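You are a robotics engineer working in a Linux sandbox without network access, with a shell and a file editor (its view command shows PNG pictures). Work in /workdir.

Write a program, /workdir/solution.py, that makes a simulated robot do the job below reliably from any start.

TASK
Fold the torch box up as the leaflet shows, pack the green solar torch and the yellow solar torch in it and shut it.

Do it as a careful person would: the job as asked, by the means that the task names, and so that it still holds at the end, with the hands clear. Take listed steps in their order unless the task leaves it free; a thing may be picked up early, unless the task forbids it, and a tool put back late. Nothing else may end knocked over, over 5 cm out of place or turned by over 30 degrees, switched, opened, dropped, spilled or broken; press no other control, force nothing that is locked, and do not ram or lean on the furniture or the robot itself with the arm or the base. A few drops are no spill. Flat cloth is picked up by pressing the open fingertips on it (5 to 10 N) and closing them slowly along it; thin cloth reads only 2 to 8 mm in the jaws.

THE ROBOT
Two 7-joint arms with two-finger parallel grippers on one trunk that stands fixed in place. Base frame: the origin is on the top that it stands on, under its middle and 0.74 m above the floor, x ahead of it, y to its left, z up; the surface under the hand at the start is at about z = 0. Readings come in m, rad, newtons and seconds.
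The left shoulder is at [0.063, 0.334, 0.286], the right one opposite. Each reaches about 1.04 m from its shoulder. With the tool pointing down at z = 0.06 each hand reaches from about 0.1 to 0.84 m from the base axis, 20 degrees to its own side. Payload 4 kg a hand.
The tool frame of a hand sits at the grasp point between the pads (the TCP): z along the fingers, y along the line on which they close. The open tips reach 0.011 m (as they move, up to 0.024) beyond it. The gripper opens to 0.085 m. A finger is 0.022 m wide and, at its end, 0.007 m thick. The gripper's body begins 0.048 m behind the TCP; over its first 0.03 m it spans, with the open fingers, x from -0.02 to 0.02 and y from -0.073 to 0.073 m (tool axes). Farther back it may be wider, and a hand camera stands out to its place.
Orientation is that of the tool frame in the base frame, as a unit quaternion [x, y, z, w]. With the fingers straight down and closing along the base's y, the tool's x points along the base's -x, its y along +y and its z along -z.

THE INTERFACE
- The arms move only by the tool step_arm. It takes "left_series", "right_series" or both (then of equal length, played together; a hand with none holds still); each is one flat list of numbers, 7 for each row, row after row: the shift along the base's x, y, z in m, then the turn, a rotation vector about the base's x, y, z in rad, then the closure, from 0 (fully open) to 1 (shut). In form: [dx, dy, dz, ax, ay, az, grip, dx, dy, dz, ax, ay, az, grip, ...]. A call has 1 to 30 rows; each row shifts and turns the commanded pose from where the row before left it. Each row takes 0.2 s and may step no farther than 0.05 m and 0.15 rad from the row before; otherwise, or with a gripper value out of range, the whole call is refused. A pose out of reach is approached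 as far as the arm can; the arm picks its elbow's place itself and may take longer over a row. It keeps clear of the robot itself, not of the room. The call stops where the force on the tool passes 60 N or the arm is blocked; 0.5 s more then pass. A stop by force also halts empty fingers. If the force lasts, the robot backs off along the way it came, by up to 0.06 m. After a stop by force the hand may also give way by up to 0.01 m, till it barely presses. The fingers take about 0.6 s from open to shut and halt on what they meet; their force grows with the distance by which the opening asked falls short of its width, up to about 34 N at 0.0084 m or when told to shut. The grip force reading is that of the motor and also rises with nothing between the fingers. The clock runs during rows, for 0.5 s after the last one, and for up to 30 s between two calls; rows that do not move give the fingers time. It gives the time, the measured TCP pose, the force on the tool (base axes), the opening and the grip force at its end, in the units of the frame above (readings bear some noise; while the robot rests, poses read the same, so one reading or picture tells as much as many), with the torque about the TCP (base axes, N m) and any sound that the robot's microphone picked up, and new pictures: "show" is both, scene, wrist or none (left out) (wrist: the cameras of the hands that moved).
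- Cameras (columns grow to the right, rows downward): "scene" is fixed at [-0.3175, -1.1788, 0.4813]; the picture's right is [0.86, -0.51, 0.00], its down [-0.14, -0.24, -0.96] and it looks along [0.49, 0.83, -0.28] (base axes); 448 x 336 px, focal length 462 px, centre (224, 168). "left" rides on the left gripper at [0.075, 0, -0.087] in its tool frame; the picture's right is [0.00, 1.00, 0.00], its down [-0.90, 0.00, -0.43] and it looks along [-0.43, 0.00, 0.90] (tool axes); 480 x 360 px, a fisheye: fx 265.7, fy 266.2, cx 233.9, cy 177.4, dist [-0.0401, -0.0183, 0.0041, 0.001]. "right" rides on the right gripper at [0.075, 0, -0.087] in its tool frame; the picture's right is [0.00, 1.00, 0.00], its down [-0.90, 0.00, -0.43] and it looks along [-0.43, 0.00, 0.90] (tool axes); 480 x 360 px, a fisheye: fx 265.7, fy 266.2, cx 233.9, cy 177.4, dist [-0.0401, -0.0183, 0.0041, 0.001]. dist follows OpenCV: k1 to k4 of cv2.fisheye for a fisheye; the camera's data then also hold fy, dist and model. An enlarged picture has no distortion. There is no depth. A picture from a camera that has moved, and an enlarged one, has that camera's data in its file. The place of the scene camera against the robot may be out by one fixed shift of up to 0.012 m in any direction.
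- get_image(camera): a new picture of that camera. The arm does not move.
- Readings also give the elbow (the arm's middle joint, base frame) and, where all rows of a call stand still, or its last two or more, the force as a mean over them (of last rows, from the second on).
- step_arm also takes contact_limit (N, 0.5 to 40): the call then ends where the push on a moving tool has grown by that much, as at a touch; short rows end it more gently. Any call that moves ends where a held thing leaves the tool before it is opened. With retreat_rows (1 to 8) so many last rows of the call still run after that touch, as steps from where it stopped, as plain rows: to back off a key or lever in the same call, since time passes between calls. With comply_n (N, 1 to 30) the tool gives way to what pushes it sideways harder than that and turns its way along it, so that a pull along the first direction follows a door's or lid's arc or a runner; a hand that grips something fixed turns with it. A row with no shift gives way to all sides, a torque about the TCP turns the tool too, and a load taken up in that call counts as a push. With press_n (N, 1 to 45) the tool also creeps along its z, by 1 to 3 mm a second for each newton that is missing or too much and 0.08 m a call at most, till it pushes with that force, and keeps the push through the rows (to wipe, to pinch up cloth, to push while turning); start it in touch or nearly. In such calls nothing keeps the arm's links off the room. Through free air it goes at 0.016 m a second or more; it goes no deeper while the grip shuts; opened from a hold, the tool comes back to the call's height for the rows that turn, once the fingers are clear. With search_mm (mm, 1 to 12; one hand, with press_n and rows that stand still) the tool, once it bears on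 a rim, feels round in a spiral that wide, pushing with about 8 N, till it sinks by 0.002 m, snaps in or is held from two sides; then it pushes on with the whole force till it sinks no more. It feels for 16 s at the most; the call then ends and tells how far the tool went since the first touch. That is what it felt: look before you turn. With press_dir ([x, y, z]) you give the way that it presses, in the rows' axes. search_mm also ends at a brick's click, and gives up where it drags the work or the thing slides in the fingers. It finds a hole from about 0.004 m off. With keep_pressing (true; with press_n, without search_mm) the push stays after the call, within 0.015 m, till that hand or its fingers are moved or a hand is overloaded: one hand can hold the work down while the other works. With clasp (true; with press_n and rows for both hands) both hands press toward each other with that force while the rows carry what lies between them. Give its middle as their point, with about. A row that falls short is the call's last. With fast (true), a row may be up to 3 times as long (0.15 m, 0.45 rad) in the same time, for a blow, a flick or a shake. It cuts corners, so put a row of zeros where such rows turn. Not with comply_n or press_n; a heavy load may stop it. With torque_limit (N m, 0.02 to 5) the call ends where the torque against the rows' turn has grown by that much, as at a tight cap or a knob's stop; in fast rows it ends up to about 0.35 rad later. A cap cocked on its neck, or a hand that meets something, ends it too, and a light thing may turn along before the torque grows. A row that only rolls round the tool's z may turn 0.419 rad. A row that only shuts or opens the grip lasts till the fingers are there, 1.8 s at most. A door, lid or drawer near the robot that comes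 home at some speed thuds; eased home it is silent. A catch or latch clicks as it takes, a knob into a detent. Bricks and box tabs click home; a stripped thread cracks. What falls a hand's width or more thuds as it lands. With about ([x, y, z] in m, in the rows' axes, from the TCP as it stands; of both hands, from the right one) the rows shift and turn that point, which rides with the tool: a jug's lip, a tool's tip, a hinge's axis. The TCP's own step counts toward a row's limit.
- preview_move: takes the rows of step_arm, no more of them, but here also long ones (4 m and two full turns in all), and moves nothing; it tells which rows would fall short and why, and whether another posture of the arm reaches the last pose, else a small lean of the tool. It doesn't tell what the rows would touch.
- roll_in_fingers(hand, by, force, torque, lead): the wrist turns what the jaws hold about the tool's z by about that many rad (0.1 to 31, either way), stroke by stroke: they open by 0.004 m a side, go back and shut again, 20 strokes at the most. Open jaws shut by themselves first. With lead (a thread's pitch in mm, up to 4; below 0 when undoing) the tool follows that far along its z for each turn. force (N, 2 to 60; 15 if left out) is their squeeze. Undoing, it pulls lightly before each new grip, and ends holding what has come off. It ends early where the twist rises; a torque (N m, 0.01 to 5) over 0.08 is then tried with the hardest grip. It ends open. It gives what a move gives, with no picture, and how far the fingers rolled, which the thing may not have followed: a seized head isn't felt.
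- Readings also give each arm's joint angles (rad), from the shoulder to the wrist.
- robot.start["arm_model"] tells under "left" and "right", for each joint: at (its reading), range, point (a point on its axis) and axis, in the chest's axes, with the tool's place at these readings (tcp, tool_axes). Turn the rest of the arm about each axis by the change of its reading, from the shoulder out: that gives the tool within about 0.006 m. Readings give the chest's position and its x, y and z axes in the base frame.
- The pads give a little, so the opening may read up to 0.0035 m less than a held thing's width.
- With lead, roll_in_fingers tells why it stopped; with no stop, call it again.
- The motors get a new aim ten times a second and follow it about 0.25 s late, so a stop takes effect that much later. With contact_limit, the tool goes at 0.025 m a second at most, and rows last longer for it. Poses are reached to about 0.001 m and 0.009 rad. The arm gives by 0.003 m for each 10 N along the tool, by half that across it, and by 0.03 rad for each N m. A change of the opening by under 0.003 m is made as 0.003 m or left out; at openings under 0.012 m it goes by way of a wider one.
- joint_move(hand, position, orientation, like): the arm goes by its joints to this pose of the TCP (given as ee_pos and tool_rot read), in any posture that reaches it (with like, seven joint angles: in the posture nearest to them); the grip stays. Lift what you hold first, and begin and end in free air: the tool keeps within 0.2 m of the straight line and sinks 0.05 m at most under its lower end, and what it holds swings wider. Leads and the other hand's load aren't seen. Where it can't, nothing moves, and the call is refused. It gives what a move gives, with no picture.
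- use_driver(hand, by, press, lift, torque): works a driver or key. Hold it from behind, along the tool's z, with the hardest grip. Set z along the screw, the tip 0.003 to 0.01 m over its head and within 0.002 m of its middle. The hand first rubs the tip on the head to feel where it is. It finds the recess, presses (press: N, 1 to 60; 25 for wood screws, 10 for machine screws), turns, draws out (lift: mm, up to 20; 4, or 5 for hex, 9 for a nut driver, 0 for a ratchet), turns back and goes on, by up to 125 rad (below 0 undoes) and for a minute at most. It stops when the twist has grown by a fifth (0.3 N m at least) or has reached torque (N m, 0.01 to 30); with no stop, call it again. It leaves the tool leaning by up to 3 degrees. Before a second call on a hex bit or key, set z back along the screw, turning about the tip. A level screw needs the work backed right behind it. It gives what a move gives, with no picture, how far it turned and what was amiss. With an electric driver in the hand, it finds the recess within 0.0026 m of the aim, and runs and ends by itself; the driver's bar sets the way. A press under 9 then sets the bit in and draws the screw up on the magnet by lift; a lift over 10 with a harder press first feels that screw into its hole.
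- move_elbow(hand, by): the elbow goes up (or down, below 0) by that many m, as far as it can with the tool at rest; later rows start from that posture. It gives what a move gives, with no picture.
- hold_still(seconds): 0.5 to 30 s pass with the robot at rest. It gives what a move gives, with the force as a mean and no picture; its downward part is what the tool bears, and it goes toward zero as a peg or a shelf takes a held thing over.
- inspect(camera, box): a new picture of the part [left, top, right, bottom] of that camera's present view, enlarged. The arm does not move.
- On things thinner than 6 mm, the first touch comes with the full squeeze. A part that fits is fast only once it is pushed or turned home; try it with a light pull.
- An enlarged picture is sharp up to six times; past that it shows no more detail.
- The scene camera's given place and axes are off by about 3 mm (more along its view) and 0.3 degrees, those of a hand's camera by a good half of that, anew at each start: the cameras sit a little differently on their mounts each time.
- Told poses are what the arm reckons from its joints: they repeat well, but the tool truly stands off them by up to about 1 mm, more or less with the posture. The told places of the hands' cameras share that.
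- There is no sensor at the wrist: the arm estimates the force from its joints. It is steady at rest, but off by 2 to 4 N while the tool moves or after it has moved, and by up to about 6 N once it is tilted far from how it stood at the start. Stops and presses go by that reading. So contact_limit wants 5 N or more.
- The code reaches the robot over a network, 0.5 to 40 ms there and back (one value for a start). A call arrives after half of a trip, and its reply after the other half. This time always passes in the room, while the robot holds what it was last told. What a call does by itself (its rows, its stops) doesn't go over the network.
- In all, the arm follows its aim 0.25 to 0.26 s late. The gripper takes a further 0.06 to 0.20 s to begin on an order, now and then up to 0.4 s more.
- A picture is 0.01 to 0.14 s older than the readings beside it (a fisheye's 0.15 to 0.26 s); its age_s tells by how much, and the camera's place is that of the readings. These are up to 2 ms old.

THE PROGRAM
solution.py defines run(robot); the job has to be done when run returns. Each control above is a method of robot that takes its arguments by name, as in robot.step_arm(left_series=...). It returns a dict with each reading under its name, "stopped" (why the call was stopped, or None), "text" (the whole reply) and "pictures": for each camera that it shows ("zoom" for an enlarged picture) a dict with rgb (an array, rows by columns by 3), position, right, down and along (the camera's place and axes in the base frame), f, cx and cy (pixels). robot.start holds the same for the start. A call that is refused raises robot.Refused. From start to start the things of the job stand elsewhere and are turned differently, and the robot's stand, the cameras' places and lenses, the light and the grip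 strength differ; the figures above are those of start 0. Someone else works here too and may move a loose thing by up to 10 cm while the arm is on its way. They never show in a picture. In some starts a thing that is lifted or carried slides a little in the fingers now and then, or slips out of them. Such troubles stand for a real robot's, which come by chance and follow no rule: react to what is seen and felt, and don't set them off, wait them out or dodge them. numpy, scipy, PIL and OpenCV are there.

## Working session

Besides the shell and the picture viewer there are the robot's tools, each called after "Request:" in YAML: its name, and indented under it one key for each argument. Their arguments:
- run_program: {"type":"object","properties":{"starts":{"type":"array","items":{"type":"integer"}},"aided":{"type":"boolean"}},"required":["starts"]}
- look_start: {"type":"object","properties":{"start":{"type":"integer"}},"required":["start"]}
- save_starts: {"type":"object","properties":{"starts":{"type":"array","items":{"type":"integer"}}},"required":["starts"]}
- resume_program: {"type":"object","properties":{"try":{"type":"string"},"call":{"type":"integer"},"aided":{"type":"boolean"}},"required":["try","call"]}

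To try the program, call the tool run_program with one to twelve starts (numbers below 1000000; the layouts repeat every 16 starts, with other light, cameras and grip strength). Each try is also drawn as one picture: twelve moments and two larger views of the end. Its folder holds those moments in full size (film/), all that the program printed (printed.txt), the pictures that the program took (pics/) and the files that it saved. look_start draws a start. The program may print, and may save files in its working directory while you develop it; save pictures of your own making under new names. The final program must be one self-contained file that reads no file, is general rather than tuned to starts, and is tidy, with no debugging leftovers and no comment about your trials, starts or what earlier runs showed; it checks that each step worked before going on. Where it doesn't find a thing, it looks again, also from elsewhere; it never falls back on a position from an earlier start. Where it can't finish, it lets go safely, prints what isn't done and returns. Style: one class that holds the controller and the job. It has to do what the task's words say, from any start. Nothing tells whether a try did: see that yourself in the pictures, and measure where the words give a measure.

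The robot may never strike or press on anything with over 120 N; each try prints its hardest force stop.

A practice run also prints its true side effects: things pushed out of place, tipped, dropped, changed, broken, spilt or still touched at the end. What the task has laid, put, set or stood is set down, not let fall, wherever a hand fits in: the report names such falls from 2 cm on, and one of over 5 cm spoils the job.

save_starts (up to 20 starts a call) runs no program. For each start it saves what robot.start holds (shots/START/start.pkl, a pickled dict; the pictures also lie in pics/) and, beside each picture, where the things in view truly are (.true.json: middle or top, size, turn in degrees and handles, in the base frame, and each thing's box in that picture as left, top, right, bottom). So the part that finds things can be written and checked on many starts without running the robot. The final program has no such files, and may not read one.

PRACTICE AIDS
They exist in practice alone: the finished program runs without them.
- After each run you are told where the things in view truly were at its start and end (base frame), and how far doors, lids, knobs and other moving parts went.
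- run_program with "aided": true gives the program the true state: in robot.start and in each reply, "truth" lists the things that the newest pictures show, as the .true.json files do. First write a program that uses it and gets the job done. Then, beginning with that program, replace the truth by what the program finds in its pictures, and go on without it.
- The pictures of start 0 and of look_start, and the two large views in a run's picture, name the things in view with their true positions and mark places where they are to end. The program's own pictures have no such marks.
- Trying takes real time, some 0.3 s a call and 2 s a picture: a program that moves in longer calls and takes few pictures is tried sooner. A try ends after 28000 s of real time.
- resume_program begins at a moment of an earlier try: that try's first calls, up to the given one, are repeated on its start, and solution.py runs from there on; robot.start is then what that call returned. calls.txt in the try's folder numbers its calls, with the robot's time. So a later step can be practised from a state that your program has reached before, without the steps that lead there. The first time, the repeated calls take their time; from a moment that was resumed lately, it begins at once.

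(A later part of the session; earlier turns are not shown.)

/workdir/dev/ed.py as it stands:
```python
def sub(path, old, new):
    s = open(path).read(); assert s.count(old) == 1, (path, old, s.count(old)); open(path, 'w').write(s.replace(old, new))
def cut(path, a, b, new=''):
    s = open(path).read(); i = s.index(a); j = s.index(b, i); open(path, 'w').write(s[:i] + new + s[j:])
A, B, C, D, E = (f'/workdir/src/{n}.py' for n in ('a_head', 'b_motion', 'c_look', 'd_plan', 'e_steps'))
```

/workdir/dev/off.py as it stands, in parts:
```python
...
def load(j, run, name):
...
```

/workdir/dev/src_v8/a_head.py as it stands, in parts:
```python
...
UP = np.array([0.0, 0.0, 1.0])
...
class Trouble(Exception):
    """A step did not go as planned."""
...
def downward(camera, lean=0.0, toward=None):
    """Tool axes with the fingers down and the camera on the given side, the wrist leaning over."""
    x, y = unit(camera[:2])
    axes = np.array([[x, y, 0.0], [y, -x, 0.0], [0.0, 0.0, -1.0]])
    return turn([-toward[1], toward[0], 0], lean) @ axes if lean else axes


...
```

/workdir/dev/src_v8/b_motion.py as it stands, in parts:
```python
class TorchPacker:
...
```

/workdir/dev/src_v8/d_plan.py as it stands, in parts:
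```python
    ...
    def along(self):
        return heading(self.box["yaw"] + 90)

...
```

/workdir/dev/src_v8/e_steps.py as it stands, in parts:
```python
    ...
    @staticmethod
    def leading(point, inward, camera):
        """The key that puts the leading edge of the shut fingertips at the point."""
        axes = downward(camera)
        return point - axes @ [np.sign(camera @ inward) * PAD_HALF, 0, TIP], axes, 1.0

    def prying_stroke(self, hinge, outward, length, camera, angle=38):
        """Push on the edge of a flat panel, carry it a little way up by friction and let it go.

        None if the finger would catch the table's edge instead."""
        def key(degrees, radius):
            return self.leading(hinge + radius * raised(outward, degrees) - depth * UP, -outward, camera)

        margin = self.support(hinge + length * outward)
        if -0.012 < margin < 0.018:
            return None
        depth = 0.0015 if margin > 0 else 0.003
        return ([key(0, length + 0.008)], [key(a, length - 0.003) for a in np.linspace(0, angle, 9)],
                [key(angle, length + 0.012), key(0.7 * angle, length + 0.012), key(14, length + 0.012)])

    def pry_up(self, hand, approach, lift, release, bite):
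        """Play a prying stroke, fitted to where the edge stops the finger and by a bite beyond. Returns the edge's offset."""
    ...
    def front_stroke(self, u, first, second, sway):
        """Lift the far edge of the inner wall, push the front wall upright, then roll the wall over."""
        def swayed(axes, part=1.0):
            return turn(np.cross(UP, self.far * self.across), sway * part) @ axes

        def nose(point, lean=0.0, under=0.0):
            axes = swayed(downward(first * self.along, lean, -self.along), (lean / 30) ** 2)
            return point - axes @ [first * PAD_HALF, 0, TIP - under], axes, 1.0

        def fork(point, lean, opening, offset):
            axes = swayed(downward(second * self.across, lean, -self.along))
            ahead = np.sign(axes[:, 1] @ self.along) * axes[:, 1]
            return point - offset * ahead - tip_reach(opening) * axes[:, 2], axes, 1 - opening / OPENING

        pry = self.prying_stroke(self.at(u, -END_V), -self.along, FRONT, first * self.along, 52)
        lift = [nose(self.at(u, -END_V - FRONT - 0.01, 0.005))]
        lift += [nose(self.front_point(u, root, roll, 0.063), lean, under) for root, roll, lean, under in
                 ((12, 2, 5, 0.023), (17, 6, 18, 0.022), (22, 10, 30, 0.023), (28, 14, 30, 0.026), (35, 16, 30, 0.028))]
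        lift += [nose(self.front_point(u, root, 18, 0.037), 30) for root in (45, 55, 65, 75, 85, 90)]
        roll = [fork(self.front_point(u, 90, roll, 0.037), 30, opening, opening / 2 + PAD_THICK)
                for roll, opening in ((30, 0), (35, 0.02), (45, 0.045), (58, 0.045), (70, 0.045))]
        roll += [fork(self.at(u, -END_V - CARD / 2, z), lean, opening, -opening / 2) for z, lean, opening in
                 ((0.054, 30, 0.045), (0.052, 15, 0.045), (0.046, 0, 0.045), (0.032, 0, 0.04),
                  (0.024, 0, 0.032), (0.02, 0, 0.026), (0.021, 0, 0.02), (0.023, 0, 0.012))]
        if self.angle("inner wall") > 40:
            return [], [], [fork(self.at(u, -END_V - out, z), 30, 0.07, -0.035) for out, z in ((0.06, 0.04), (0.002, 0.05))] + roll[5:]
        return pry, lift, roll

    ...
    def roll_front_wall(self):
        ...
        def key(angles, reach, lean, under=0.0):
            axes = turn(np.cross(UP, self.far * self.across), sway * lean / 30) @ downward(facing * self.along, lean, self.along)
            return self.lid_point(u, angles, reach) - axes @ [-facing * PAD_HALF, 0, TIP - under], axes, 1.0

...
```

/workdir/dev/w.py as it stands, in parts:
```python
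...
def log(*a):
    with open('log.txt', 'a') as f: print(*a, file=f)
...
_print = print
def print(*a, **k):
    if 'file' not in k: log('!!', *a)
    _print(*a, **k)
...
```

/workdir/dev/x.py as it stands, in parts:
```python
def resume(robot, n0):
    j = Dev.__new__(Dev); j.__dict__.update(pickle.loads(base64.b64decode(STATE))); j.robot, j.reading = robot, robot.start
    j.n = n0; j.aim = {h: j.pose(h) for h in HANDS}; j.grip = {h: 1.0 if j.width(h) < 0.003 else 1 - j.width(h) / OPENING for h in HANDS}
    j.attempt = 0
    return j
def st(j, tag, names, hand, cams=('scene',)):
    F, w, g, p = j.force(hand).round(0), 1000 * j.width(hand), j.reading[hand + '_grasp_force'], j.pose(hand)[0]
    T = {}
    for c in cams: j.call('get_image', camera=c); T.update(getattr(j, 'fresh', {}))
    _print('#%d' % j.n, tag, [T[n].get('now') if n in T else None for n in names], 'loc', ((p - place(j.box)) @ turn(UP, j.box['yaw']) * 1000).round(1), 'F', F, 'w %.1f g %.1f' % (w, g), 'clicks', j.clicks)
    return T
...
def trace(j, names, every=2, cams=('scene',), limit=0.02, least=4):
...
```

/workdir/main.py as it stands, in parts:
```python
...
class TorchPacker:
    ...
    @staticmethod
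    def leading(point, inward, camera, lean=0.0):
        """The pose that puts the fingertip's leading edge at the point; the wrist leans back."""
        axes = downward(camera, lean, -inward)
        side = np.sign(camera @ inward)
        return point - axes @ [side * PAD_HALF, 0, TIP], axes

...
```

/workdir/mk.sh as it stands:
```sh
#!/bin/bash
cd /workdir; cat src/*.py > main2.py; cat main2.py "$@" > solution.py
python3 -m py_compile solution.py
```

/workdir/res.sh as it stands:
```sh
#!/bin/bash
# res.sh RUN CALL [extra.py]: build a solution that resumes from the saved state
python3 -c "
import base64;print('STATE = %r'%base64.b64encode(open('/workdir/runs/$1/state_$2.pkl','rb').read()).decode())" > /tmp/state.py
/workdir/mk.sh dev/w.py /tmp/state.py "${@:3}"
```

```bash
cd /workdir; python3 - <<'EOF'
import glob,re,pickle,numpy as np
W=pickle.load(open('dev/worlds.pkl','rb'))
n=0
for f in sorted(glob.glob('runs/*/log.txt')):
    s=int(f.split('start')[1].split('/')[0]); w=W[s%16]
    for l in open(f):
        if ' survey ' in l and 'torches' in l:
            b=[float(x) for x in re.search(r'survey \((\S+),(\S+),(\S+)\)',l).groups()]
            ts=[[float(x) for x in a.split()] for a in re.findall(r'array\(\[([^\]]*)\]\)',l.split('torches')[1])]
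            d=[np.hypot(b[0]-w['box']['x'],b[1]-w['box']['y'])]+[np.hypot(t[0]-u['x'],t[1]-u['y']) for t,u in zip(ts,w['torches'])]
            n+=1
            if max(d)>0.012: print(f,np.round(d,3))
            break
print(n)
EOF
grep -B6 -A6 "not where" runs/049_start16/log.txt | cut -c1-200; cat dev/d.py
```

```text
452-476 roll the front wall into its slots: r30 tries 1 t=1190
  #506 see1 (0.243,-0.114,0.8) err(-0.9,-0.1,-0.2) tilt 0 wt=90/86 iw=90/93 bw=32/34 lid=8/6 flap=55/56 rw=89/90 rbe=87/88 lw=93/93 lbe=87/86 ag 0.987 st 0.014 F25
476-506 raise the back wall: l19 tries 1 t=1271
  #516 grasp left w=42.0 [0.54  0.271 0.029] local err [-3.   0.8  0. ]
  #526 see1 (0.244,-0.117,0.8) err(-0.1,-1.8,-0.2) tilt 0 ag 0.972 st 0.018 F4
506-526 pack the first torch:  tries 1 t=1321
!! While trying to pack the second torch: the torch is not where it was.
  #540 see1 (0.244,-0.114,0.9) err(0.0,0.6,-0.1) tilt 0 rs=91/90 ag 0.974 st 0.028 F3
  #556 grasp right w=42.0 [ 0.248 -0.461  0.029] local err [-0.6 -0.4  0. ]
   [561] stop: stopped in row 3 (right hand): the force on the tool changed by as much as was asked; the commanded pose now l
  #567 see1 (0.244,-0.115,0.9) err(0.1,0.3,-0.1) tilt 0 flap=53/56 ag 0.961 st 0.031 F4
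526-567 pack the second torch:  tries 2 t=1409
  #585 see1 (0.244,-0.115,0.8) err(-0.2,-0.3,-0.2) tilt 0 bw=88/88 lid=89/92 flap=88/88 rbe=87/90 lbe=87/90 ag 0.955 st 0.025 F3

# ---------------------------------------------------------------- faked disturbances
def _rng(self):
    if not hasattr(self, 'seed'): self.seed = int(abs(self.box['x']) * 1e7) % 9973
    return np.random.default_rng(self.seed + self.n)
def _offset(self, thing, most=0.1, least=0.015):
    r = _rng(self); d = r.uniform(least, most) * heading(r.uniform(0, 360)); a = r.uniform(-15, 15)
    return {'x': thing['x'] + d[0], 'y': thing['y'] + d[1], 'yaw': thing['yaw'] + a}, (d[:2].round(3), round(a))
_prepare = Dev.prepare
def prepare(self, *a, **k):
    if self.attempt == 0 and _rng(self).random() < P_BOX:
        for _ in range(5):
            self.seed += 1
            change, note = _offset(self, self.box)
            with self.supposing(change):
                ok = (self.box_rooms(pose_of(self.box)[None], self.swept()) > 0).all()
            if ok: self.box.update(change); log('  !! FAKE box belief', *note); break
    return _prepare(self, *a, **k)
Dev.prepare = prepare
_plan_carry = Dev.plan_carry
_pack = Dev.pack
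def pack(self):
    self.faults = getattr(self, 'faults', None) or list(_rng(self).permutation(FAULTS)) + [None] * 50
    self.fault = self.faults.pop(0) if self.attempt < 2 else None
    log('  !! FAKE', self.fault)
    if self.fault == 'torch': change, note = _offset(self, self.torches[0]); self.torches[0].update(change); log('    ', *note)
    if self.fault == 'box' and self.packed: change, note = _offset(self, self.box, 0.05); self.box.update(change); log('    ', *note)
    try: _pack(self)
    finally: self.fault = None
Dev.pack = pack
Dev.fault = None
_fit = fit_torch
_lower = Dev.lower
def lower(self, hand, *keys):
    if self.fault and self.fault.startswith('slide') and len(keys) == 2:
        by = float(self.fault[5:]) / 1000 * heading(self.torches[0]['yaw']); keys = [(k[0] + by, *k[1:]) for k in keys]
    return _lower(self, hand, *keys)
Dev.lower = lower
_move = Dev.move
def move(self, hand, keys, *a, **k):
    r = _move(self, hand, keys, *a, **k)
    if self.fault and self.fault.startswith('slip') and isinstance(self.holding[hand], tuple) and self.torches[0].get('held'):
        over = np.linalg.norm((self.pose(hand)[0] - place(self.box))[:2]) < 0.08
        if over == (self.fault == 'slipover') and self.pose(hand)[0][2] > 0.04:
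            self.fault = None; held, self.holding[hand] = self.holding[hand], None
            _move(self, hand, [(None, None, 0.3)], rest=2); _move(self, hand, [(None, None, 1.0)], rest=2); self.holding[hand] = held
            log('     slipped at', self.pose(hand)[0]); raise Trouble('the held thing left the tool (faked)')
    return r
Dev.move = move
P_BOX = 0.35
FAULTS = ['torch', 'box', 'slide14', 'slide-22', 'slip', 'slipover']
_overview = Dev.overview
def overview(self, stations):
    views = _overview(self, stations)
    if self.table is None and SURVEY_FAULT:
        k = 2 + self.n % 4
        views[:k] = [{**v, 'position': v['position'] + [0.02, 0.025, 0]} for v in views[:k]]; log('  !! FAKE survey shift', k)
    return views
Dev.overview = overview
SURVEY_FAULT = TrueTraceback (most recent call last):
  File "<stdin>", line 9, in <module>
ValueError: could not convert string to float: '0.266,'
```

```bash
cd /workdir; python3 - <<'EOF'
import glob,re,pickle,numpy as np
W=pickle.load(open('dev/worlds.pkl','rb'))
n=0
for f in sorted(glob.glob('runs/*/log.txt')):
    s=int(f.split('start')[1].split('/')[0]); w=W[s%16]
    for l in open(f):
        if ' survey ' in l and 'torches' in l:
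            b=[float(x) for x in re.search(r'survey \((\S+),(\S+),(\S+)\)',l).groups()]
            ts=[[float(x) for x in a.replace(',',' ').split()] for a in re.findall(r'array\(\[([^\]]*)\]\)',l.split('torches')[1])]
            d=[np.hypot(b[0]-w['box']['x'],b[1]-w['box']['y'])]+[np.hypot(t[0]-u['x'],t[1]-u['y']) for t,u in zip(ts,w['torches'])]
            n+=1
            if max(d)>0.012: print(f,np.round(d,3))
            break
print(n)
EOF
grep -n "survey" runs/049_start16/log.txt | cut -c1-300; python3 -c "
import pickle;print(pickle.load(open('/workdir/dev/worlds.pkl','rb'))[0]['torches'])"
```

```text
70
[{'x': 0.265, 'y': 0.233, 'yaw': -23.0}, {'x': 0.262, 'y': -0.456, 'yaw': 18.0}]
```

```bash
cd /workdir; cat > /tmp/e.py <<'EOF'
def run(robot):
    j = resume(robot, 227)
    pry = j.pry_up
    def p(*a):
        trace(j, ['front wall', 'wall top', 'inner wall'], every=1, limit=0.0085, least=6)
        r = pry(*a); del j.move; _print('offset', r @ j.along); st(j, 'after', ['front wall', 'wall top', 'inner wall'], a[0]); raise Trouble('stop')
    j.pry_up = p
    try: j.roll_front_wall()
    except Trouble: pass
EOF
./res.sh 106_start235 227 dev/x.py /tmp/e.py
```

```text
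(no output)
```

Request:
resume_program:
  try: "106_start235"
  call: 227
  aided: true

```text
start 235: the program crashed; ended at 545 s after 38 calls; force stops 0; side effects: twin box is still touched; picture: runs/107_start235/film.png
truly, at the start (base frame, m): torch box middle [0.215, -0.152, 0.001], turned 159.0 degrees; green solar torch middle [0.229, -0.552, 0.024], turned 100.0 degrees; torch box inside top [0.215, -0.153, 0.002], turned 159.0 degrees; yellow solar torch middle [0.178, 0.194, 0.024], turned 112.0 degrees; torch box left front ear middle [0.382, -0.1, 0.001], turned to -0.0 degrees (shut 90.0, open 0.0); torch box left lid wing middle [0.248, -0.413, 0.001], turned to 0.0 degrees (shut 90.0, open 0.0); torch box left side middle [0.343, -0.202, 0.001], turned to 0.0 degrees (shut 90.0, open 0.0); torch box inner wall middle [0.283, 0.021, 0.001], turned to -0.0 degrees (shut 90.0, open 0.0); torch box wall top middle [0.27, -0.012, 0.001], turned to -0.0 degrees (shut 90.0, open 0.0); torch box front wall middle [0.257, -0.044, 0.001], turned to -0.0 degrees (shut 90.0, open 0.0); torch box left back ear middle [0.303, -0.303, 0.001], turned to 0.0 degrees (shut 90.0, open 0.0); torch box lid flap middle [0.094, -0.463, 0.001], turned to -0.0 degrees (shut 90.0, open 0.0)
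truly, at the end (base frame, m): torch box middle [0.277, -0.054, 0.001], turned -179.0 degrees; green solar torch middle [0.229, -0.552, 0.024], turned 100.0 degrees; torch box inside top [0.277, -0.055, 0.002], turned -179.0 degrees; yellow solar torch middle [0.178, 0.194, 0.024], turned 112.0 degrees; torch box right back ear middle [0.204, -0.138, 0.034], turned to 84.0 degrees (shut 90.0, open 0.0); torch box inner wall middle [0.273, 0.131, 0.008], turned to -1.6 degrees (shut 90.0, open 0.0); torch box back wall middle [0.279, -0.169, 0.001], turned to 0.1 degrees (shut 90.0, open 0.0); torch box right side middle [0.173, -0.056, 0.034], turned to 90.2 degrees (shut 90.0, open 0.0); torch box wall top middle [0.274, 0.097, 0.007], turned to -1.2 degrees (shut 90.0, open 0.0); torch box left back ear middle [0.352, -0.135, 0.034], turned to 83.7 degrees (shut 90.0, open 0.0); torch box right front ear middle [0.201, 0.026, 0.034], turned to 86.7 degrees (shut 90.0, open 0.0); torch box front wall middle [0.275, 0.061, 0.004], turned to 5.0 degrees (shut 90.0, open 0.0); torch box left side middle [0.38, -0.052, 0.034], turned to 89.7 degrees (shut 90.0, open 0.0); torch box left front ear middle [0.349, 0.03, 0.034], turned to 85.6 degrees (shut 90.0, open 0.0); torch box lid middle [0.281, -0.28, 0.001], turned to -0.1 degrees (shut 90.0, open 0.0); torch box right lid wing middle [0.155, -0.287, 0.001], turned to 0.2 degrees (shut 90.0, open 0.0)
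truly, parts that move: torch box left front ear turns from 90 (shut) to 0 (open) degrees: -0 at the start, -63 to 150 on the way, 85.6 at the end; torch box left lid wing turns from 90 (shut) to 0 (open) degrees: 0 at the start, 0 to 0.3 on the way, 0.3 at the end; torch box left side turns from 90 (shut) to 0 (open) degrees: 0 at the start, 0 to 159 on the way, 89.7 at the end; torch box inner wall turns from 90 (shut) to 0 (open) degrees: -0 at the start, -1.6 to 14.2 on the way, -1.6 at the end; torch box wall top turns from 90 (shut) to 0 (open) degrees: -0 at the start, -1.2 to 14.8 on the way, -1.2 at the end; torch box front wall turns from 90 (shut) to 0 (open) degrees: -0 at the start, -0 to 23.7 on the way, 5 at the end; torch box left back ear turns from 90 (shut) to 0 (open) degrees: 0 at the start, -63 to 148.6 on the way, 83.7 at the end; torch box lid flap turns from 90 (shut) to 0 (open) degrees: -0 at the start, -0 to 0.1 on the way, 0.1 at the end
#247 k0 [0.1, -0.0, -0.0] loc [ -19.2 -227.7   23.8] F [-1.  5.  6.] w 0.0 g 10.2 clicks 0
#249 k1 [2.2, 3.1, 3.0] loc [ -18.9 -226.9   36. ] F [2. 5. 0.] w 0.0 g 9.7 clicks 0
#251 k2 [4.7, 7.4, 7.1] loc [ -19.  -224.2   51.2] F [0. 7. 0.] w 0.0 g 10.4 clicks 0
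#253 k3 [8.4, 10.0, 9.6] loc [ -18.6 -219.7   65. ] F [ 1.  4. -1.] w 0.0 g 10.0 clicks 0
#255 k4 [12.7, 12.3, 11.7] loc [ -18.5 -213.3   78.6] F [ 0.  4. -1.] w 0.0 g 9.8 clicks 0
#257 k5 [18.1, 13.8, 13.1] loc [ -18.6 -205.4   92.2] F [ 1.  3. -0.] w 0.0 g 10.3 clicks 0
#259 k6 [23.7, 14.8, 14.2] loc [ -18.6 -196.6  104.7] F [ 2.  2. -1.] w 0.0 g 9.8 clicks 0
#261 k7 [5.0, -1.2, -1.6] loc [ -19.5 -185.3  115.8] F [-1.  2. -0.] w 0.0 g 14.6 clicks 0
#263 k8 [5.0, -1.2, -1.6] loc [ -19.4 -173.9  125.8] F [ 0.  1. -2.] w 0.0 g 14.5 clicks 0
Traceback (most recent call last):
  File "solution.py", line 1826, in run
    try: j.roll_front_wall()
         ~~~~~~~~~~~~~~~~~^^
  File "solution.py", line 1365, in roll_front_wall
    keys = self.get_under(plan, pry, lift + roll, self.angle("front wall") > 12, 0.0004)
  File "solution.py", line 1218, in get_under
    return shifted(keys, self.pry_up(plan.hand, *pry, bite + 0.0003 * self.attempt))
                         ~~~~~~~~~~~^^^^^^^^^^^^^^^^^^^^^^^^^^^^^^^^^^^^^^^^^^^^^^^
  File "solution.py", line 1824, in p
    r = pry(*a); del j.move; _print('offset', r @ j.along); st(j, 'after', ['front wall', 'wall top', 'inner wall'], a[0]); raise Trouble('stop')
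                     ^^^^^^
AttributeError: 'Dev' object has no attribute 'move'
```

```bash
cd /workdir; PYTHONPATH=dev python3 - <<'EOF'
from ed import *
sub(E, '''    def prying_stroke(self, hinge, outward, length, camera, angle=38):
        """Push on the edge of a flat panel, carry it a little way up by friction and let it go.

        None if the finger would catch the table's edge instead."""''', '''    def prying_stroke(self, hinge, outward, length, camera, angle=38, arch=0.0):
        """Push on the edge of a flat panel, carry it a little way up by friction and let it go.

        arch is what the panel shortens by as it bends. None if the finger would catch the table's edge instead."""''')
sub(E, "[key(a, length - 0.003) for a in np.linspace(0, angle, 9)]", "[key(part * angle, length - 0.003 - part * arch) for part in np.linspace(0, 1, 9)]")
sub(E, "first * self.along, 52)", "first * self.along, 52, 0.003)")
EOF
cat > /tmp/e.py <<'EOF'
def run(robot):
    j = resume(robot, 227)
    def p(*a):
        trace(j, ['front wall', 'wall top', 'inner wall'], every=1, limit=0.0085, least=6)
        r = TorchPacker.pry_up(j, *a); del j.move; _print('offset', r @ j.along); st(j, 'after', ['front wall', 'wall top', 'inner wall'], a[0]); return r
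    j.pry_up = p
    j.roll_front_wall(); _print(j.box['inner wall'], j.clicks)
EOF
./res.sh 106_start235 227 dev/x.py /tmp/e.py; grep -e "roll the" runs/102_start21[15]/log.txt
```

```text
runs/102_start211/log.txt:318-466 roll the front wall into its slots: r24 tries 3 t=995
runs/102_start215/log.txt:315-479 roll the front wall into its slots: l25 tries 3 t=988
```

Request:
resume_program:
  try: "106_start235"
  call: 227
  aided: true

```text
start 235: the program ran to its end; ended at 600 s after 67 calls; force stops 0; side effects: none; picture: runs/108_start235/film.png
truly, at the start (base frame, m): torch box middle [0.215, -0.152, 0.001], turned 159.0 degrees; green solar torch middle [0.229, -0.552, 0.024], turned 100.0 degrees; torch box inside top [0.215, -0.153, 0.002], turned 159.0 degrees; yellow solar torch middle [0.178, 0.194, 0.024], turned 112.0 degrees; torch box left front ear middle [0.382, -0.1, 0.001], turned to -0.0 degrees (shut 90.0, open 0.0); torch box left lid wing middle [0.248, -0.413, 0.001], turned to 0.0 degrees (shut 90.0, open 0.0); torch box left side middle [0.343, -0.202, 0.001], turned to 0.0 degrees (shut 90.0, open 0.0); torch box inner wall middle [0.283, 0.021, 0.001], turned to -0.0 degrees (shut 90.0, open 0.0); torch box wall top middle [0.27, -0.012, 0.001], turned to -0.0 degrees (shut 90.0, open 0.0); torch box front wall middle [0.257, -0.044, 0.001], turned to -0.0 degrees (shut 90.0, open 0.0); torch box left back ear middle [0.303, -0.303, 0.001], turned to 0.0 degrees (shut 90.0, open 0.0); torch box lid flap middle [0.094, -0.463, 0.001], turned to -0.0 degrees (shut 90.0, open 0.0)
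truly, at the end (base frame, m): torch box middle [0.277, -0.053, 0.001], turned -179.0 degrees; green solar torch middle [0.229, -0.552, 0.024], turned 100.0 degrees; torch box inside top [0.277, -0.054, 0.002], turned -179.0 degrees; yellow solar torch middle [0.178, 0.194, 0.024], turned 112.0 degrees; torch box wall top middle [0.275, 0.027, 0.067], turned to 86.6 degrees (shut 90.0, open 0.0); torch box left back ear middle [0.353, -0.135, 0.034], turned to 83.7 degrees (shut 90.0, open 0.0); torch box left side middle [0.38, -0.051, 0.034], turned to 90.0 degrees (shut 90.0, open 0.0); torch box right back ear middle [0.204, -0.138, 0.034], turned to 84.0 degrees (shut 90.0, open 0.0); torch box inner wall middle [0.275, 0.024, 0.035], turned to 92.8 degrees (shut 90.0, open 0.0); torch box front wall middle [0.275, 0.029, 0.034], turned to 89.6 degrees (shut 90.0, open 0.0); torch box right side middle [0.173, -0.055, 0.034], turned to 90.0 degrees (shut 90.0, open 0.0); torch box back wall middle [0.279, -0.168, 0.001], turned to 0.1 degrees (shut 90.0, open 0.0); torch box lid flap middle [0.284, -0.387, 0.001], turned to 0.0 degrees (shut 90.0, open 0.0); torch box lid middle [0.281, -0.28, 0.001], turned to -0.1 degrees (shut 90.0, open 0.0); torch box left lid wing middle [0.407, -0.281, 0.001], turned to 0.2 degrees (shut 90.0, open 0.0); torch box right lid wing middle [0.156, -0.287, 0.001], turned to 0.2 degrees (shut 90.0, open 0.0)
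truly, parts that move: torch box left front ear turns from 90 (shut) to 0 (open) degrees: -0 at the start, -0 to 90 on the way, 89.6 at the end; torch box left lid wing turns from 90 (shut) to 0 (open) degrees: 0 at the start, 0 to 0.3 on the way, 0.2 at the end; torch box left side turns from 90 (shut) to 0 (open) degrees: 0 at the start, 0 to 90.4 on the way, 90 at the end; torch box inner wall turns from 90 (shut) to 0 (open) degrees: -0 at the start, -0.3 to 106.4 on the way, 92.8 at the end; torch box wall top turns from 90 (shut) to 0 (open) degrees: -0 at the start, -0 to 86.6 on the way, 86.6 at the end; torch box front wall turns from 90 (shut) to 0 (open) degrees: -0 at the start, -0 to 90.4 on the way, 89.6 at the end; torch box left back ear turns from 90 (shut) to 0 (open) degrees: 0 at the start, 0 to 83.7 on the way, 83.7 at the end; torch box lid flap turns from 90 (shut) to 0 (open) degrees: -0 at the start, -0 to 0.1 on the way, 0 at the end
#248 k0 [0.1, None, -0.0] loc [ -20.  -227.8   23.8] F [1. 8. 4.] w 0.0 g 10.1 clicks 0
#250 k1 [2.2, None, 3.5] loc [ -20.  -226.7   37.2] F [2. 8. 0.] w 0.0 g 10.6 clicks 0
#252 k2 [2.4, None, 9.9] loc [ -19.8 -223.    51.8] F [0. 7. 0.] w 0.0 g 10.2 clicks 0
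#254 k3 [6.7, None, 12.2] loc [ -19.5 -217.7   66.4] F [ 1.  5. -1.] w 0.0 g 9.9 clicks 0
#256 k4 [11.3, 14.4, 14.0] loc [ -19.6 -211.9   79.8] F [ 1.  4. -0.] w 0.0 g 10.3 clicks 0
#258 k5 [15.7, 18.2, 14.7] loc [ -19.5 -203.6   92.6] F [ 0.  4. -1.] w 0.0 g 9.4 clicks 0
#260 k6 [21.3, 21.5, 14.3] loc [ -19.5 -193.5  104.8] F [ 0. -0. -2.] w 0.0 g 10.3 clicks 0
#262 k7 [27.7, 22.5, 13.8] loc [ -20.5 -183.6  115.6] F [2. 3. 1.] w 0.0 g 10.2 clicks 0
#264 k8 [34.9, 22.5, 13.0] loc [ -19.8 -172.   125.1] F [0. 2. 0.] w 0.0 g 12.9 clicks 0
offset 0.00017668343481757828
#267 after [10.8, None, -0.3] loc [ -19.8 -235.9   59.1] F [ 1. -0. -0.] w 0.0 g 14.7 clicks 0
90.0 2
```

```bash
cd /workdir; cat > /tmp/e.py <<'EOF'
STOP = "roll the front wall into its slots"
EOF
./res.sh 102_start211 318 /tmp/e.py
```

```text
(no output)
```

Request:
resume_program:
  try: "102_start211"
  call: 318

```text
start 211: the program ran to its end; ended at 809 s after 52 calls; force stops 0; side effects: none; picture: runs/109_start211/film.png
truly, at the start (base frame, m): torch box middle [0.167, -0.128, 0.001], turned 4.0 degrees; green solar torch middle [0.233, 0.312, 0.024], turned -80.0 degrees; torch box inside top [0.167, -0.127, 0.002], turned 4.0 degrees; yellow solar torch middle [0.245, -0.356, 0.024], turned -75.0 degrees; box leaflet middle [0.493, -0.158, 0.133], turned -97.0 degrees; torch box right back ear middle [0.295, -0.009, 0.001], turned to 0.0 degrees (shut 90.0, open 0.0); torch box right side middle [0.304, -0.117, 0.001], turned to -0.0 degrees (shut 90.0, open 0.0); torch box right lid wing middle [0.275, 0.112, 0.001], turned to 0.0 degrees (shut 90.0, open 0.0)
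truly, at the end (base frame, m): torch box middle [0.263, 0.064, 0.001], turned 3.0 degrees; green solar torch middle [0.501, 0.42, 0.024], turned 44.0 degrees; torch box inside top [0.263, 0.065, 0.002], turned 3.0 degrees; yellow solar torch middle [0.32, -0.459, 0.024], turned -90.0 degrees; mirror cone middle [0.313, 0.7, 0.009], turned -90.0 degrees; solar lid middle [0.183, 0.7, 0.005], turned -90.0 degrees; lantern globe middle [0.313, 0.82, 0.03], turned -90.0 degrees; torch box lid flap middle [0.246, 0.398, 0.001], turned to 0.0 degrees (shut 90.0, open 0.0); torch box right lid wing middle [0.377, 0.301, 0.001], turned to 0.2 degrees (shut 90.0, open 0.0); lantern foot middle [0.263, 0.96, 0.02], turned -90.0 degrees; torch box lid middle [0.251, 0.291, 0.001], turned to -0.2 degrees (shut 90.0, open 0.0); torch box left lid wing middle [0.125, 0.288, 0.001], turned to 0.3 degrees (shut 90.0, open 0.0)
truly, parts that move: torch box right back ear turns from 90 (shut) to 0 (open) degrees: 0 at the start, -57.2 to 149 on the way, 84.7 at the end; torch box right side turns from 90 (shut) to 0 (open) degrees: -0 at the start, -0 to 157.5 on the way, 89.2 at the end; torch box right lid wing turns from 90 (shut) to 0 (open) degrees: 0 at the start, 0 to 0.2 on the way, 0.2 at the end; torch box back wall turns from 90 (shut) to 0 (open) degrees: -0 at the start, -0.6 to 0.5 on the way, 0.1 at the end; torch box right front ear turns from 90 (shut) to 0 (open) degrees: -0 at the start, -57.3 to 150.2 on the way, 89.6 at the end; torch box lid turns from 90 (shut) to 0 (open) degrees: 0 at the start, -0.2 to 0.3 on the way, -0.2 at the end; torch box inner wall turns from 90 (shut) to 0 (open) degrees: -0 at the start, -1.6 to 105.1 on the way, 92.6 at the end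; torch box wall top turns from 90 (shut) to 0 (open) degrees: -0 at the start, -0 to 100.5 on the way, 86.8 at the end
Not done: stop, and the steps after that are left.
```

```bash
cd /workdir; cat runs/109*/log.txt; ./res.sh 102_start215 315 /tmp/e.py
```

```text
   [339] pry 1.9/-1.6 3.4 -1.2
   [351] heard: click, click
   [356] twisted left [0.791, -0.002, 1.286] -> [0.791, -0.002, 1.286] [0.278 0.437 0.184]
  #365 see1 (0.264,0.063,3.1) fw=90/None wt=90/None iw=90/None ag 0.989 st 0.000 F23
318-365 roll the front wall into its slots: r24 tries 1 t=796
!! Not done: stop, and the steps after that are left.
```

Request:
resume_program:
  try: "102_start215"
  call: 315

```text
start 215: the program ran to its end; ended at 898 s after 117 calls; force stops 0; side effects: none; picture: runs/110_start215/film.png
truly, at the start (base frame, m): torch box middle [0.097, -0.155, 0.001], turned -177.0 degrees; green solar torch middle [0.186, -0.618, 0.024], turned 62.0 degrees; torch box inside top [0.097, -0.156, 0.002], turned -177.0 degrees; yellow solar torch middle [0.03, 0.169, 0.024], turned 95.0 degrees; torch box left front ear middle [0.228, -0.039, 0.001], turned to -0.0 degrees (shut 90.0, open 0.0); torch box left side middle [0.234, -0.148, 0.001], turned to 0.0 degrees (shut 90.0, open 0.0); torch box left back ear middle [0.238, -0.257, 0.001], turned to 0.0 degrees (shut 90.0, open 0.0); torch box lid flap middle [0.112, -0.488, 0.001], turned to -0.0 degrees (shut 90.0, open 0.0); torch box front wall middle [0.092, -0.039, 0.001], turned to -0.0 degrees (shut 90.0, open 0.0); torch box wall top middle [0.091, -0.004, 0.001], turned to -0.0 degrees (shut 90.0, open 0.0); torch box inner wall middle [0.089, 0.031, 0.001], turned to -0.0 degrees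 (shut 90.0, open 0.0); solar lid middle [0.067, -0.95, 0.005], turned 90.0 degrees; mirror cone middle [-0.063, -0.95, 0.009], turned 90.0 degrees
truly, at the end (base frame, m): torch box middle [0.27, -0.059, 0.001], turned 180.0 degrees; green solar torch middle [0.186, -0.618, 0.024], turned 62.0 degrees; torch box inside top [0.27, -0.061, 0.002], turned 180.0 degrees; yellow solar torch middle [0.03, 0.169, 0.024], turned 95.0 degrees; torch box lid flap middle [0.27, -0.393, 0.001], turned to 0.0 degrees (shut 90.0, open 0.0); torch box lid middle [0.27, -0.286, 0.001], turned to -0.0 degrees (shut 90.0, open 0.0); torch box left lid wing middle [0.396, -0.29, 0.001], turned to -0.0 degrees (shut 90.0, open 0.0); torch box right lid wing middle [0.144, -0.29, 0.001], turned to 0.2 degrees (shut 90.0, open 0.0)
truly, parts that move: torch box left front ear turns from 90 (shut) to 0 (open) degrees: -0 at the start, -54.2 to 152.7 on the way, 89.6 at the end; torch box left side turns from 90 (shut) to 0 (open) degrees: 0 at the start, 0 to 156.7 on the way, 90.8 at the end; torch box left back ear turns from 90 (shut) to 0 (open) degrees: 0 at the start, -54.2 to 152.1 on the way, 89.3 at the end; torch box lid flap turns from 90 (shut) to 0 (open) degrees: -0 at the start, -0 to -0 on the way, 0 at the end; torch box front wall turns from 90 (shut) to 0 (open) degrees: -0 at the start, -0.8 to 90.4 on the way, 89.6 at the end; torch box wall top turns from 90 (shut) to 0 (open) degrees: -0 at the start, -0.2 to 101.9 on the way, 87.3 at the end; torch box inner wall turns from 90 (shut) to 0 (open) degrees: -0 at the start, -0 to 106.1 on the way, 92.1 at the end; torch box left lid wing turns from 90 (shut) to 0 (open) degrees: 0 at the start, 0 to 0 on the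 way, -0 at the end
Not done: stop, and the steps after that are left.
```

```bash
cd /workdir; cat runs/110*/log.txt
```

```text
   [334] pry 1.2/-1.8 2.0 3.4 0.8
  #359 see1 (0.269,-0.032,-178.5) rfe=90/None ag 0.978 st 0.000 F25
  #381 see1 (0.271,-0.057,180.2)  ag 0.988 st 0.000 F3
   [401] pry 1.3/-1.5 1.5 2.2 3.6 -0.9
   [405] stop: stopped in row 30 (left hand): the held thing left the tool; the commanded pose is now the measured one
   [415] heard: click, click
  #426 see1 (0.270,-0.061,-179.8) fw=90/None wt=90/None iw=90/None ag 0.977 st 0.000 F24
315-426 roll the front wall into its slots: l25 tries 2 t=883
!! Not done: stop, and the steps after that are left.
```

```bash
cd /workdir; cat > /tmp/e.py <<'EOF'
def run(robot):
    j = resume(robot, 315)
    def p(*a):
        trace(j, ['front wall', 'wall top', 'inner wall'], every=1, limit=0.0085, least=6, cams=('scene', a[0]))
        _print(a[0], a[2][0][1][:, 0] @ j.along)
        r = TorchPacker.pry_up(j, *a); del j.move; _print('offset', r @ j.along); st(j, 'after', ['front wall', 'wall top', 'inner wall'], a[0], ('scene', a[0])); raise Trouble('x')
    j.pry_up = p
    try: j.roll_front_wall()
    except Trouble: pass
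EOF
./res.sh 102_start215 315 dev/x.py /tmp/e.py
```

```text
(no output)
```

Request:
resume_program:
  try: "102_start215"
  call: 315
  aided: true

```text
start 215: the program ran to its end; ended at 696 s after 48 calls; force stops 0; side effects: twin box is still touched; picture: runs/111_start215/film.png
truly, at the start (base frame, m): torch box middle [0.097, -0.155, 0.001], turned -177.0 degrees; green solar torch middle [0.186, -0.618, 0.024], turned 62.0 degrees; torch box inside top [0.097, -0.156, 0.002], turned -177.0 degrees; yellow solar torch middle [0.03, 0.169, 0.024], turned 95.0 degrees; torch box left front ear middle [0.228, -0.039, 0.001], turned to -0.0 degrees (shut 90.0, open 0.0); torch box left side middle [0.234, -0.148, 0.001], turned to 0.0 degrees (shut 90.0, open 0.0); torch box left back ear middle [0.238, -0.257, 0.001], turned to 0.0 degrees (shut 90.0, open 0.0); torch box lid flap middle [0.112, -0.488, 0.001], turned to -0.0 degrees (shut 90.0, open 0.0); torch box front wall middle [0.092, -0.039, 0.001], turned to -0.0 degrees (shut 90.0, open 0.0); torch box wall top middle [0.091, -0.004, 0.001], turned to -0.0 degrees (shut 90.0, open 0.0); torch box inner wall middle [0.089, 0.031, 0.001], turned to -0.0 degrees (shut 90.0, open 0.0); solar lid middle [0.067, -0.95, 0.005], turned 90.0 degrees; mirror cone middle [-0.063, -0.95, 0.009], turned 90.0 degrees
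truly, at the end (base frame, m): torch box middle [0.269, -0.03, 0.001], turned -179.0 degrees; green solar torch middle [0.186, -0.618, 0.024], turned 62.0 degrees; torch box inside top [0.269, -0.032, 0.002], turned -179.0 degrees; yellow solar torch middle [0.03, 0.169, 0.024], turned 95.0 degrees; torch box right back ear middle [0.196, -0.112, 0.034], turned to 88.9 degrees (shut 90.0, open 0.0); torch box inner wall middle [0.265, 0.155, 0.002], turned to -1.6 degrees (shut 90.0, open 0.0); torch box back wall middle [0.271, -0.146, 0.001], turned to 0.1 degrees (shut 90.0, open 0.0); torch box right side middle [0.165, -0.033, 0.034], turned to 89.8 degrees (shut 90.0, open 0.0); torch box wall top middle [0.266, 0.12, 0.001], turned to 1.9 degrees (shut 90.0, open 0.0); torch box left back ear middle [0.345, -0.109, 0.034], turned to 89.5 degrees (shut 90.0, open 0.0); torch box right front ear middle [0.193, 0.048, 0.034], turned to 89.1 degrees (shut 90.0, open 0.0); torch box front wall middle [0.266, 0.085, 0.001], turned to 0.3 degrees (shut 90.0, open 0.0); torch box left side middle [0.372, -0.028, 0.034], turned to 89.6 degrees (shut 90.0, open 0.0); torch box left front ear middle [0.341, 0.051, 0.034], turned to 90.0 degrees (shut 90.0, open 0.0); torch box lid middle [0.273, -0.257, 0.001], turned to -0.1 degrees (shut 90.0, open 0.0); torch box right lid wing middle [0.148, -0.264, 0.001], turned to 0.2 degrees (shut 90.0, open 0.0)
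truly, parts that move: torch box left front ear turns from 90 (shut) to 0 (open) degrees: -0 at the start, -0 to 90 on the way, 90 at the end; torch box left side turns from 90 (shut) to 0 (open) degrees: 0 at the start, 0 to 89.6 on the way, 89.6 at the end; torch box left back ear turns from 90 (shut) to 0 (open) degrees: 0 at the start, 0 to 89.6 on the way, 89.5 at the end; torch box lid flap turns from 90 (shut) to 0 (open) degrees: -0 at the start, -0 to -0 on the way, -0 at the end; torch box front wall turns from 90 (shut) to 0 (open) degrees: -0 at the start, -0 to 8.7 on the way, 0.3 at the end; torch box wall top turns from 90 (shut) to 0 (open) degrees: -0 at the start, -0.1 to 17.8 on the way, 1.9 at the end; torch box inner wall turns from 90 (shut) to 0 (open) degrees: -0 at the start, -1.6 to 14.9 on the way, -1.6 at the end; torch box right back ear turns from 90 (shut) to 0 (open) degrees: 88.9 at the start, 88.9 to 88.9 on the way, 88.9 at the end
left 0.999999999999
#335 k0 [-0.0, -0.1, 0.1] loc [ -19.9 -228.5   23.9] F [ 2. 12.  7.] w 0.0 g 17.1 clicks 0
#338 k1 [1.9, 3.3, 3.2] loc [ -19.8 -227.7   35.8] F [2. 8. 2.] w 0.0 g 17.3 clicks 0
#341 k2 [0.6, 11.4, 11.3] loc [ -19.6 -223.3   51.2] F [1. 8. 3.] w 0.0 g 17.0 clicks 0
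#344 k3 [5.4, 13.3, 13.0] loc [ -19.3 -218.7   65.7] F [-0.  6.  2.] w 0.0 g 17.4 clicks 0
#347 k4 [8.7, 17.8, 14.9] loc [ -19.3 -211.6   79. ] F [-0.  2.  2.] w 0.0 g 16.5 clicks 0
#350 k5 [0.3, 1.9, -1.6] loc [ -20.  -202.7   92.5] F [-1. -1. -1.] w 0.0 g 21.6 clicks 0
#353 k6 [0.3, 1.9, -1.6] loc [ -19.9 -193.6  104.4] F [-2. -1.  1.] w 0.0 g 21.2 clicks 0
#356 k7 [0.3, 1.9, -1.6] loc [ -20.1 -183.3  114.8] F [-0.  1. -0.] w 0.0 g 21.8 clicks 0
#359 k8 [0.3, 1.9, -1.6] loc [ -19.6 -172.2  123.7] F [-1.  1.  2.] w 0.0 g 21.7 clicks 0
offset -0.0005039315540782272
#363 after [0.3, 1.9, -1.6] loc [ -20.5 -235.8   58.1] F [-1.  1.  2.] w 0.0 g 21.8 clicks 0
```

```bash
cd /workdir; PYTHONPATH=dev python3 - <<'EOF'
from ed import *
sub(E, '''    def leading(point, inward, camera):
        """The key that puts the leading edge of the shut fingertips at the point."""
        axes = downward(camera)''', '''    def leading(point, inward, camera, lean=0.0):
        """The key that puts the leading edge of the shut fingertips at the point, with the wrist leaning back."""
        axes = downward(camera, lean, -inward)''')
sub(E, "camera, angle=38, arch=0.0):", "camera, angle=38, arch=0.0, scoop=0.0):")
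sub(E, '''        arch is what the panel shortens by as it bends. None if the finger would catch the table's edge instead."""''',
 '''        arch is what the panel shortens by as it bends, scoop the share of its angle by which the finger leans along.
        None if the finger would catch the table's edge instead."""''')
sub(E, "- depth * UP, -outward, camera)", "- depth * UP, -outward, camera, scoop * degrees)")
sub(E, "first * self.along, 52, 0.003)", "first * self.along, 52, 0.002, 0.4)")
EOF
./res.sh 102_start215 315 dev/x.py /tmp/e.py
```

```text
(no output)
```

Request:
resume_program:
  try: "102_start215"
  call: 315
  aided: true

```text
start 215: the program ran to its end; ended at 695 s after 47 calls; force stops 0; side effects: twin box is still touched; picture: runs/112_start215/film.png
truly, at the start (base frame, m): torch box middle [0.097, -0.155, 0.001], turned -177.0 degrees; green solar torch middle [0.186, -0.618, 0.024], turned 62.0 degrees; torch box inside top [0.097, -0.156, 0.002], turned -177.0 degrees; yellow solar torch middle [0.03, 0.169, 0.024], turned 95.0 degrees; torch box left front ear middle [0.228, -0.039, 0.001], turned to -0.0 degrees (shut 90.0, open 0.0); torch box left side middle [0.234, -0.148, 0.001], turned to 0.0 degrees (shut 90.0, open 0.0); torch box left back ear middle [0.238, -0.257, 0.001], turned to 0.0 degrees (shut 90.0, open 0.0); torch box lid flap middle [0.112, -0.488, 0.001], turned to -0.0 degrees (shut 90.0, open 0.0); torch box front wall middle [0.092, -0.039, 0.001], turned to -0.0 degrees (shut 90.0, open 0.0); torch box wall top middle [0.091, -0.004, 0.001], turned to -0.0 degrees (shut 90.0, open 0.0); torch box inner wall middle [0.089, 0.031, 0.001], turned to -0.0 degrees (shut 90.0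, open 0.0); solar lid middle [0.067, -0.95, 0.005], turned 90.0 degrees; mirror cone middle [-0.063, -0.95, 0.009], turned 90.0 degrees
truly, at the end (base frame, m): torch box middle [0.269, -0.03, 0.001], turned -179.0 degrees; green solar torch middle [0.186, -0.618, 0.024], turned 62.0 degrees; torch box inside top [0.269, -0.032, 0.002], turned -179.0 degrees; yellow solar torch middle [0.03, 0.169, 0.024], turned 95.0 degrees; torch box right back ear middle [0.196, -0.112, 0.034], turned to 88.9 degrees (shut 90.0, open 0.0); torch box inner wall middle [0.265, 0.155, 0.001], turned to -0.3 degrees (shut 90.0, open 0.0); torch box back wall middle [0.271, -0.146, 0.001], turned to 0.1 degrees (shut 90.0, open 0.0); torch box right side middle [0.165, -0.033, 0.034], turned to 89.8 degrees (shut 90.0, open 0.0); torch box wall top middle [0.266, 0.12, 0.001], turned to -0.4 degrees (shut 90.0, open 0.0); torch box left back ear middle [0.345, -0.109, 0.034], turned to 89.5 degrees (shut 90.0, open 0.0); torch box right front ear middle [0.193, 0.048, 0.034], turned to 89.1 degrees (shut 90.0, open 0.0); torch box front wall middle [0.266, 0.085, 0.001], turned to 0.3 degrees (shut 90.0, open 0.0); torch box left side middle [0.372, -0.028, 0.034], turned to 89.6 degrees (shut 90.0, open 0.0); torch box left front ear middle [0.341, 0.051, 0.034], turned to 90.0 degrees (shut 90.0, open 0.0); torch box lid middle [0.273, -0.257, 0.001], turned to -0.1 degrees (shut 90.0, open 0.0); torch box right lid wing middle [0.148, -0.264, 0.001], turned to 0.2 degrees (shut 90.0, open 0.0)
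truly, parts that move: torch box left front ear turns from 90 (shut) to 0 (open) degrees: -0 at the start, -0 to 90 on the way, 90 at the end; torch box left side turns from 90 (shut) to 0 (open) degrees: 0 at the start, 0 to 89.6 on the way, 89.6 at the end; torch box left back ear turns from 90 (shut) to 0 (open) degrees: 0 at the start, 0 to 89.6 on the way, 89.5 at the end; torch box lid flap turns from 90 (shut) to 0 (open) degrees: -0 at the start, -0 to -0 on the way, -0 at the end; torch box front wall turns from 90 (shut) to 0 (open) degrees: -0 at the start, -0 to 6.8 on the way, 0.3 at the end; torch box wall top turns from 90 (shut) to 0 (open) degrees: -0 at the start, -0.4 to 12.2 on the way, -0.4 at the end; torch box inner wall turns from 90 (shut) to 0 (open) degrees: -0 at the start, -0.3 to 11.9 on the way, -0.3 at the end; torch box right back ear turns from 90 (shut) to 0 (open) degrees: 88.9 at the start, 88.9 to 88.9 on the way, 88.9 at the end
left 0.999999999999
#334 k0 [-0.0, -0.1, 0.1] loc [ -18.8 -228.5   23.9] F [0. 7. 5.] w 0.0 g 17.2 clicks 0
#337 k1 [2.1, 3.7, 3.5] loc [ -18.5 -228.4   37.1] F [1. 9. 1.] w 0.0 g 17.2 clicks 0
#340 k2 [2.3, 10.2, 10.1] loc [ -18.4 -225.6   51.3] F [-1.  6.  1.] w 0.0 g 17.1 clicks 0
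#343 k3 [6.8, 12.2, 11.9] loc [ -18.3 -222.    65. ] F [-2.  6.  1.] w 0.0 g 16.4 clicks 0
#346 k4 [0.3, -0.4, -0.3] loc [ -19.  -215.4   78.3] F [-1.  0.  1.] w 0.0 g 21.9 clicks 0
#349 k5 [0.3, -0.4, -0.3] loc [ -18.8 -209.3   90.3] F [-2.  0.  2.] w 0.0 g 21.8 clicks 0
#352 k6 [0.3, -0.4, -0.3] loc [ -19.1 -200.7  101.6] F [-1. -0.  0.] w 0.0 g 21.7 clicks 0
#355 k7 [0.3, -0.4, -0.3] loc [ -18.9 -191.4  111.7] F [-0.  0.  2.] w 0.0 g 22.2 clicks 0
#358 k8 [0.3, -0.4, -0.3] loc [ -18.7 -181.5  120.1] F [0. 1. 1.] w 0.0 g 21.6 clicks 0
offset -0.0005300484046013303
#362 after [0.3, -0.4, -0.3] loc [ -19.2 -238.9   57.5] F [-1.  1. -0.] w 0.0 g 22.6 clicks 0
```

```bash
cd /workdir; PYTHONPATH=dev python3 - <<'EOF'
from ed import *
sub(E, "scoop the share of its angle by which the finger leans along.", "scoop how far the finger leans back once it is off the table.")
sub(E, "camera, scoop * degrees)", "camera, min(3 * degrees, scoop))")
sub(E, "first * self.along, 52, 0.002, 0.4)", "first * self.along, 52, 0.003, 28)")
EOF
./res.sh 102_start215 315 dev/x.py /tmp/e.py
```

```text
(no output)
```

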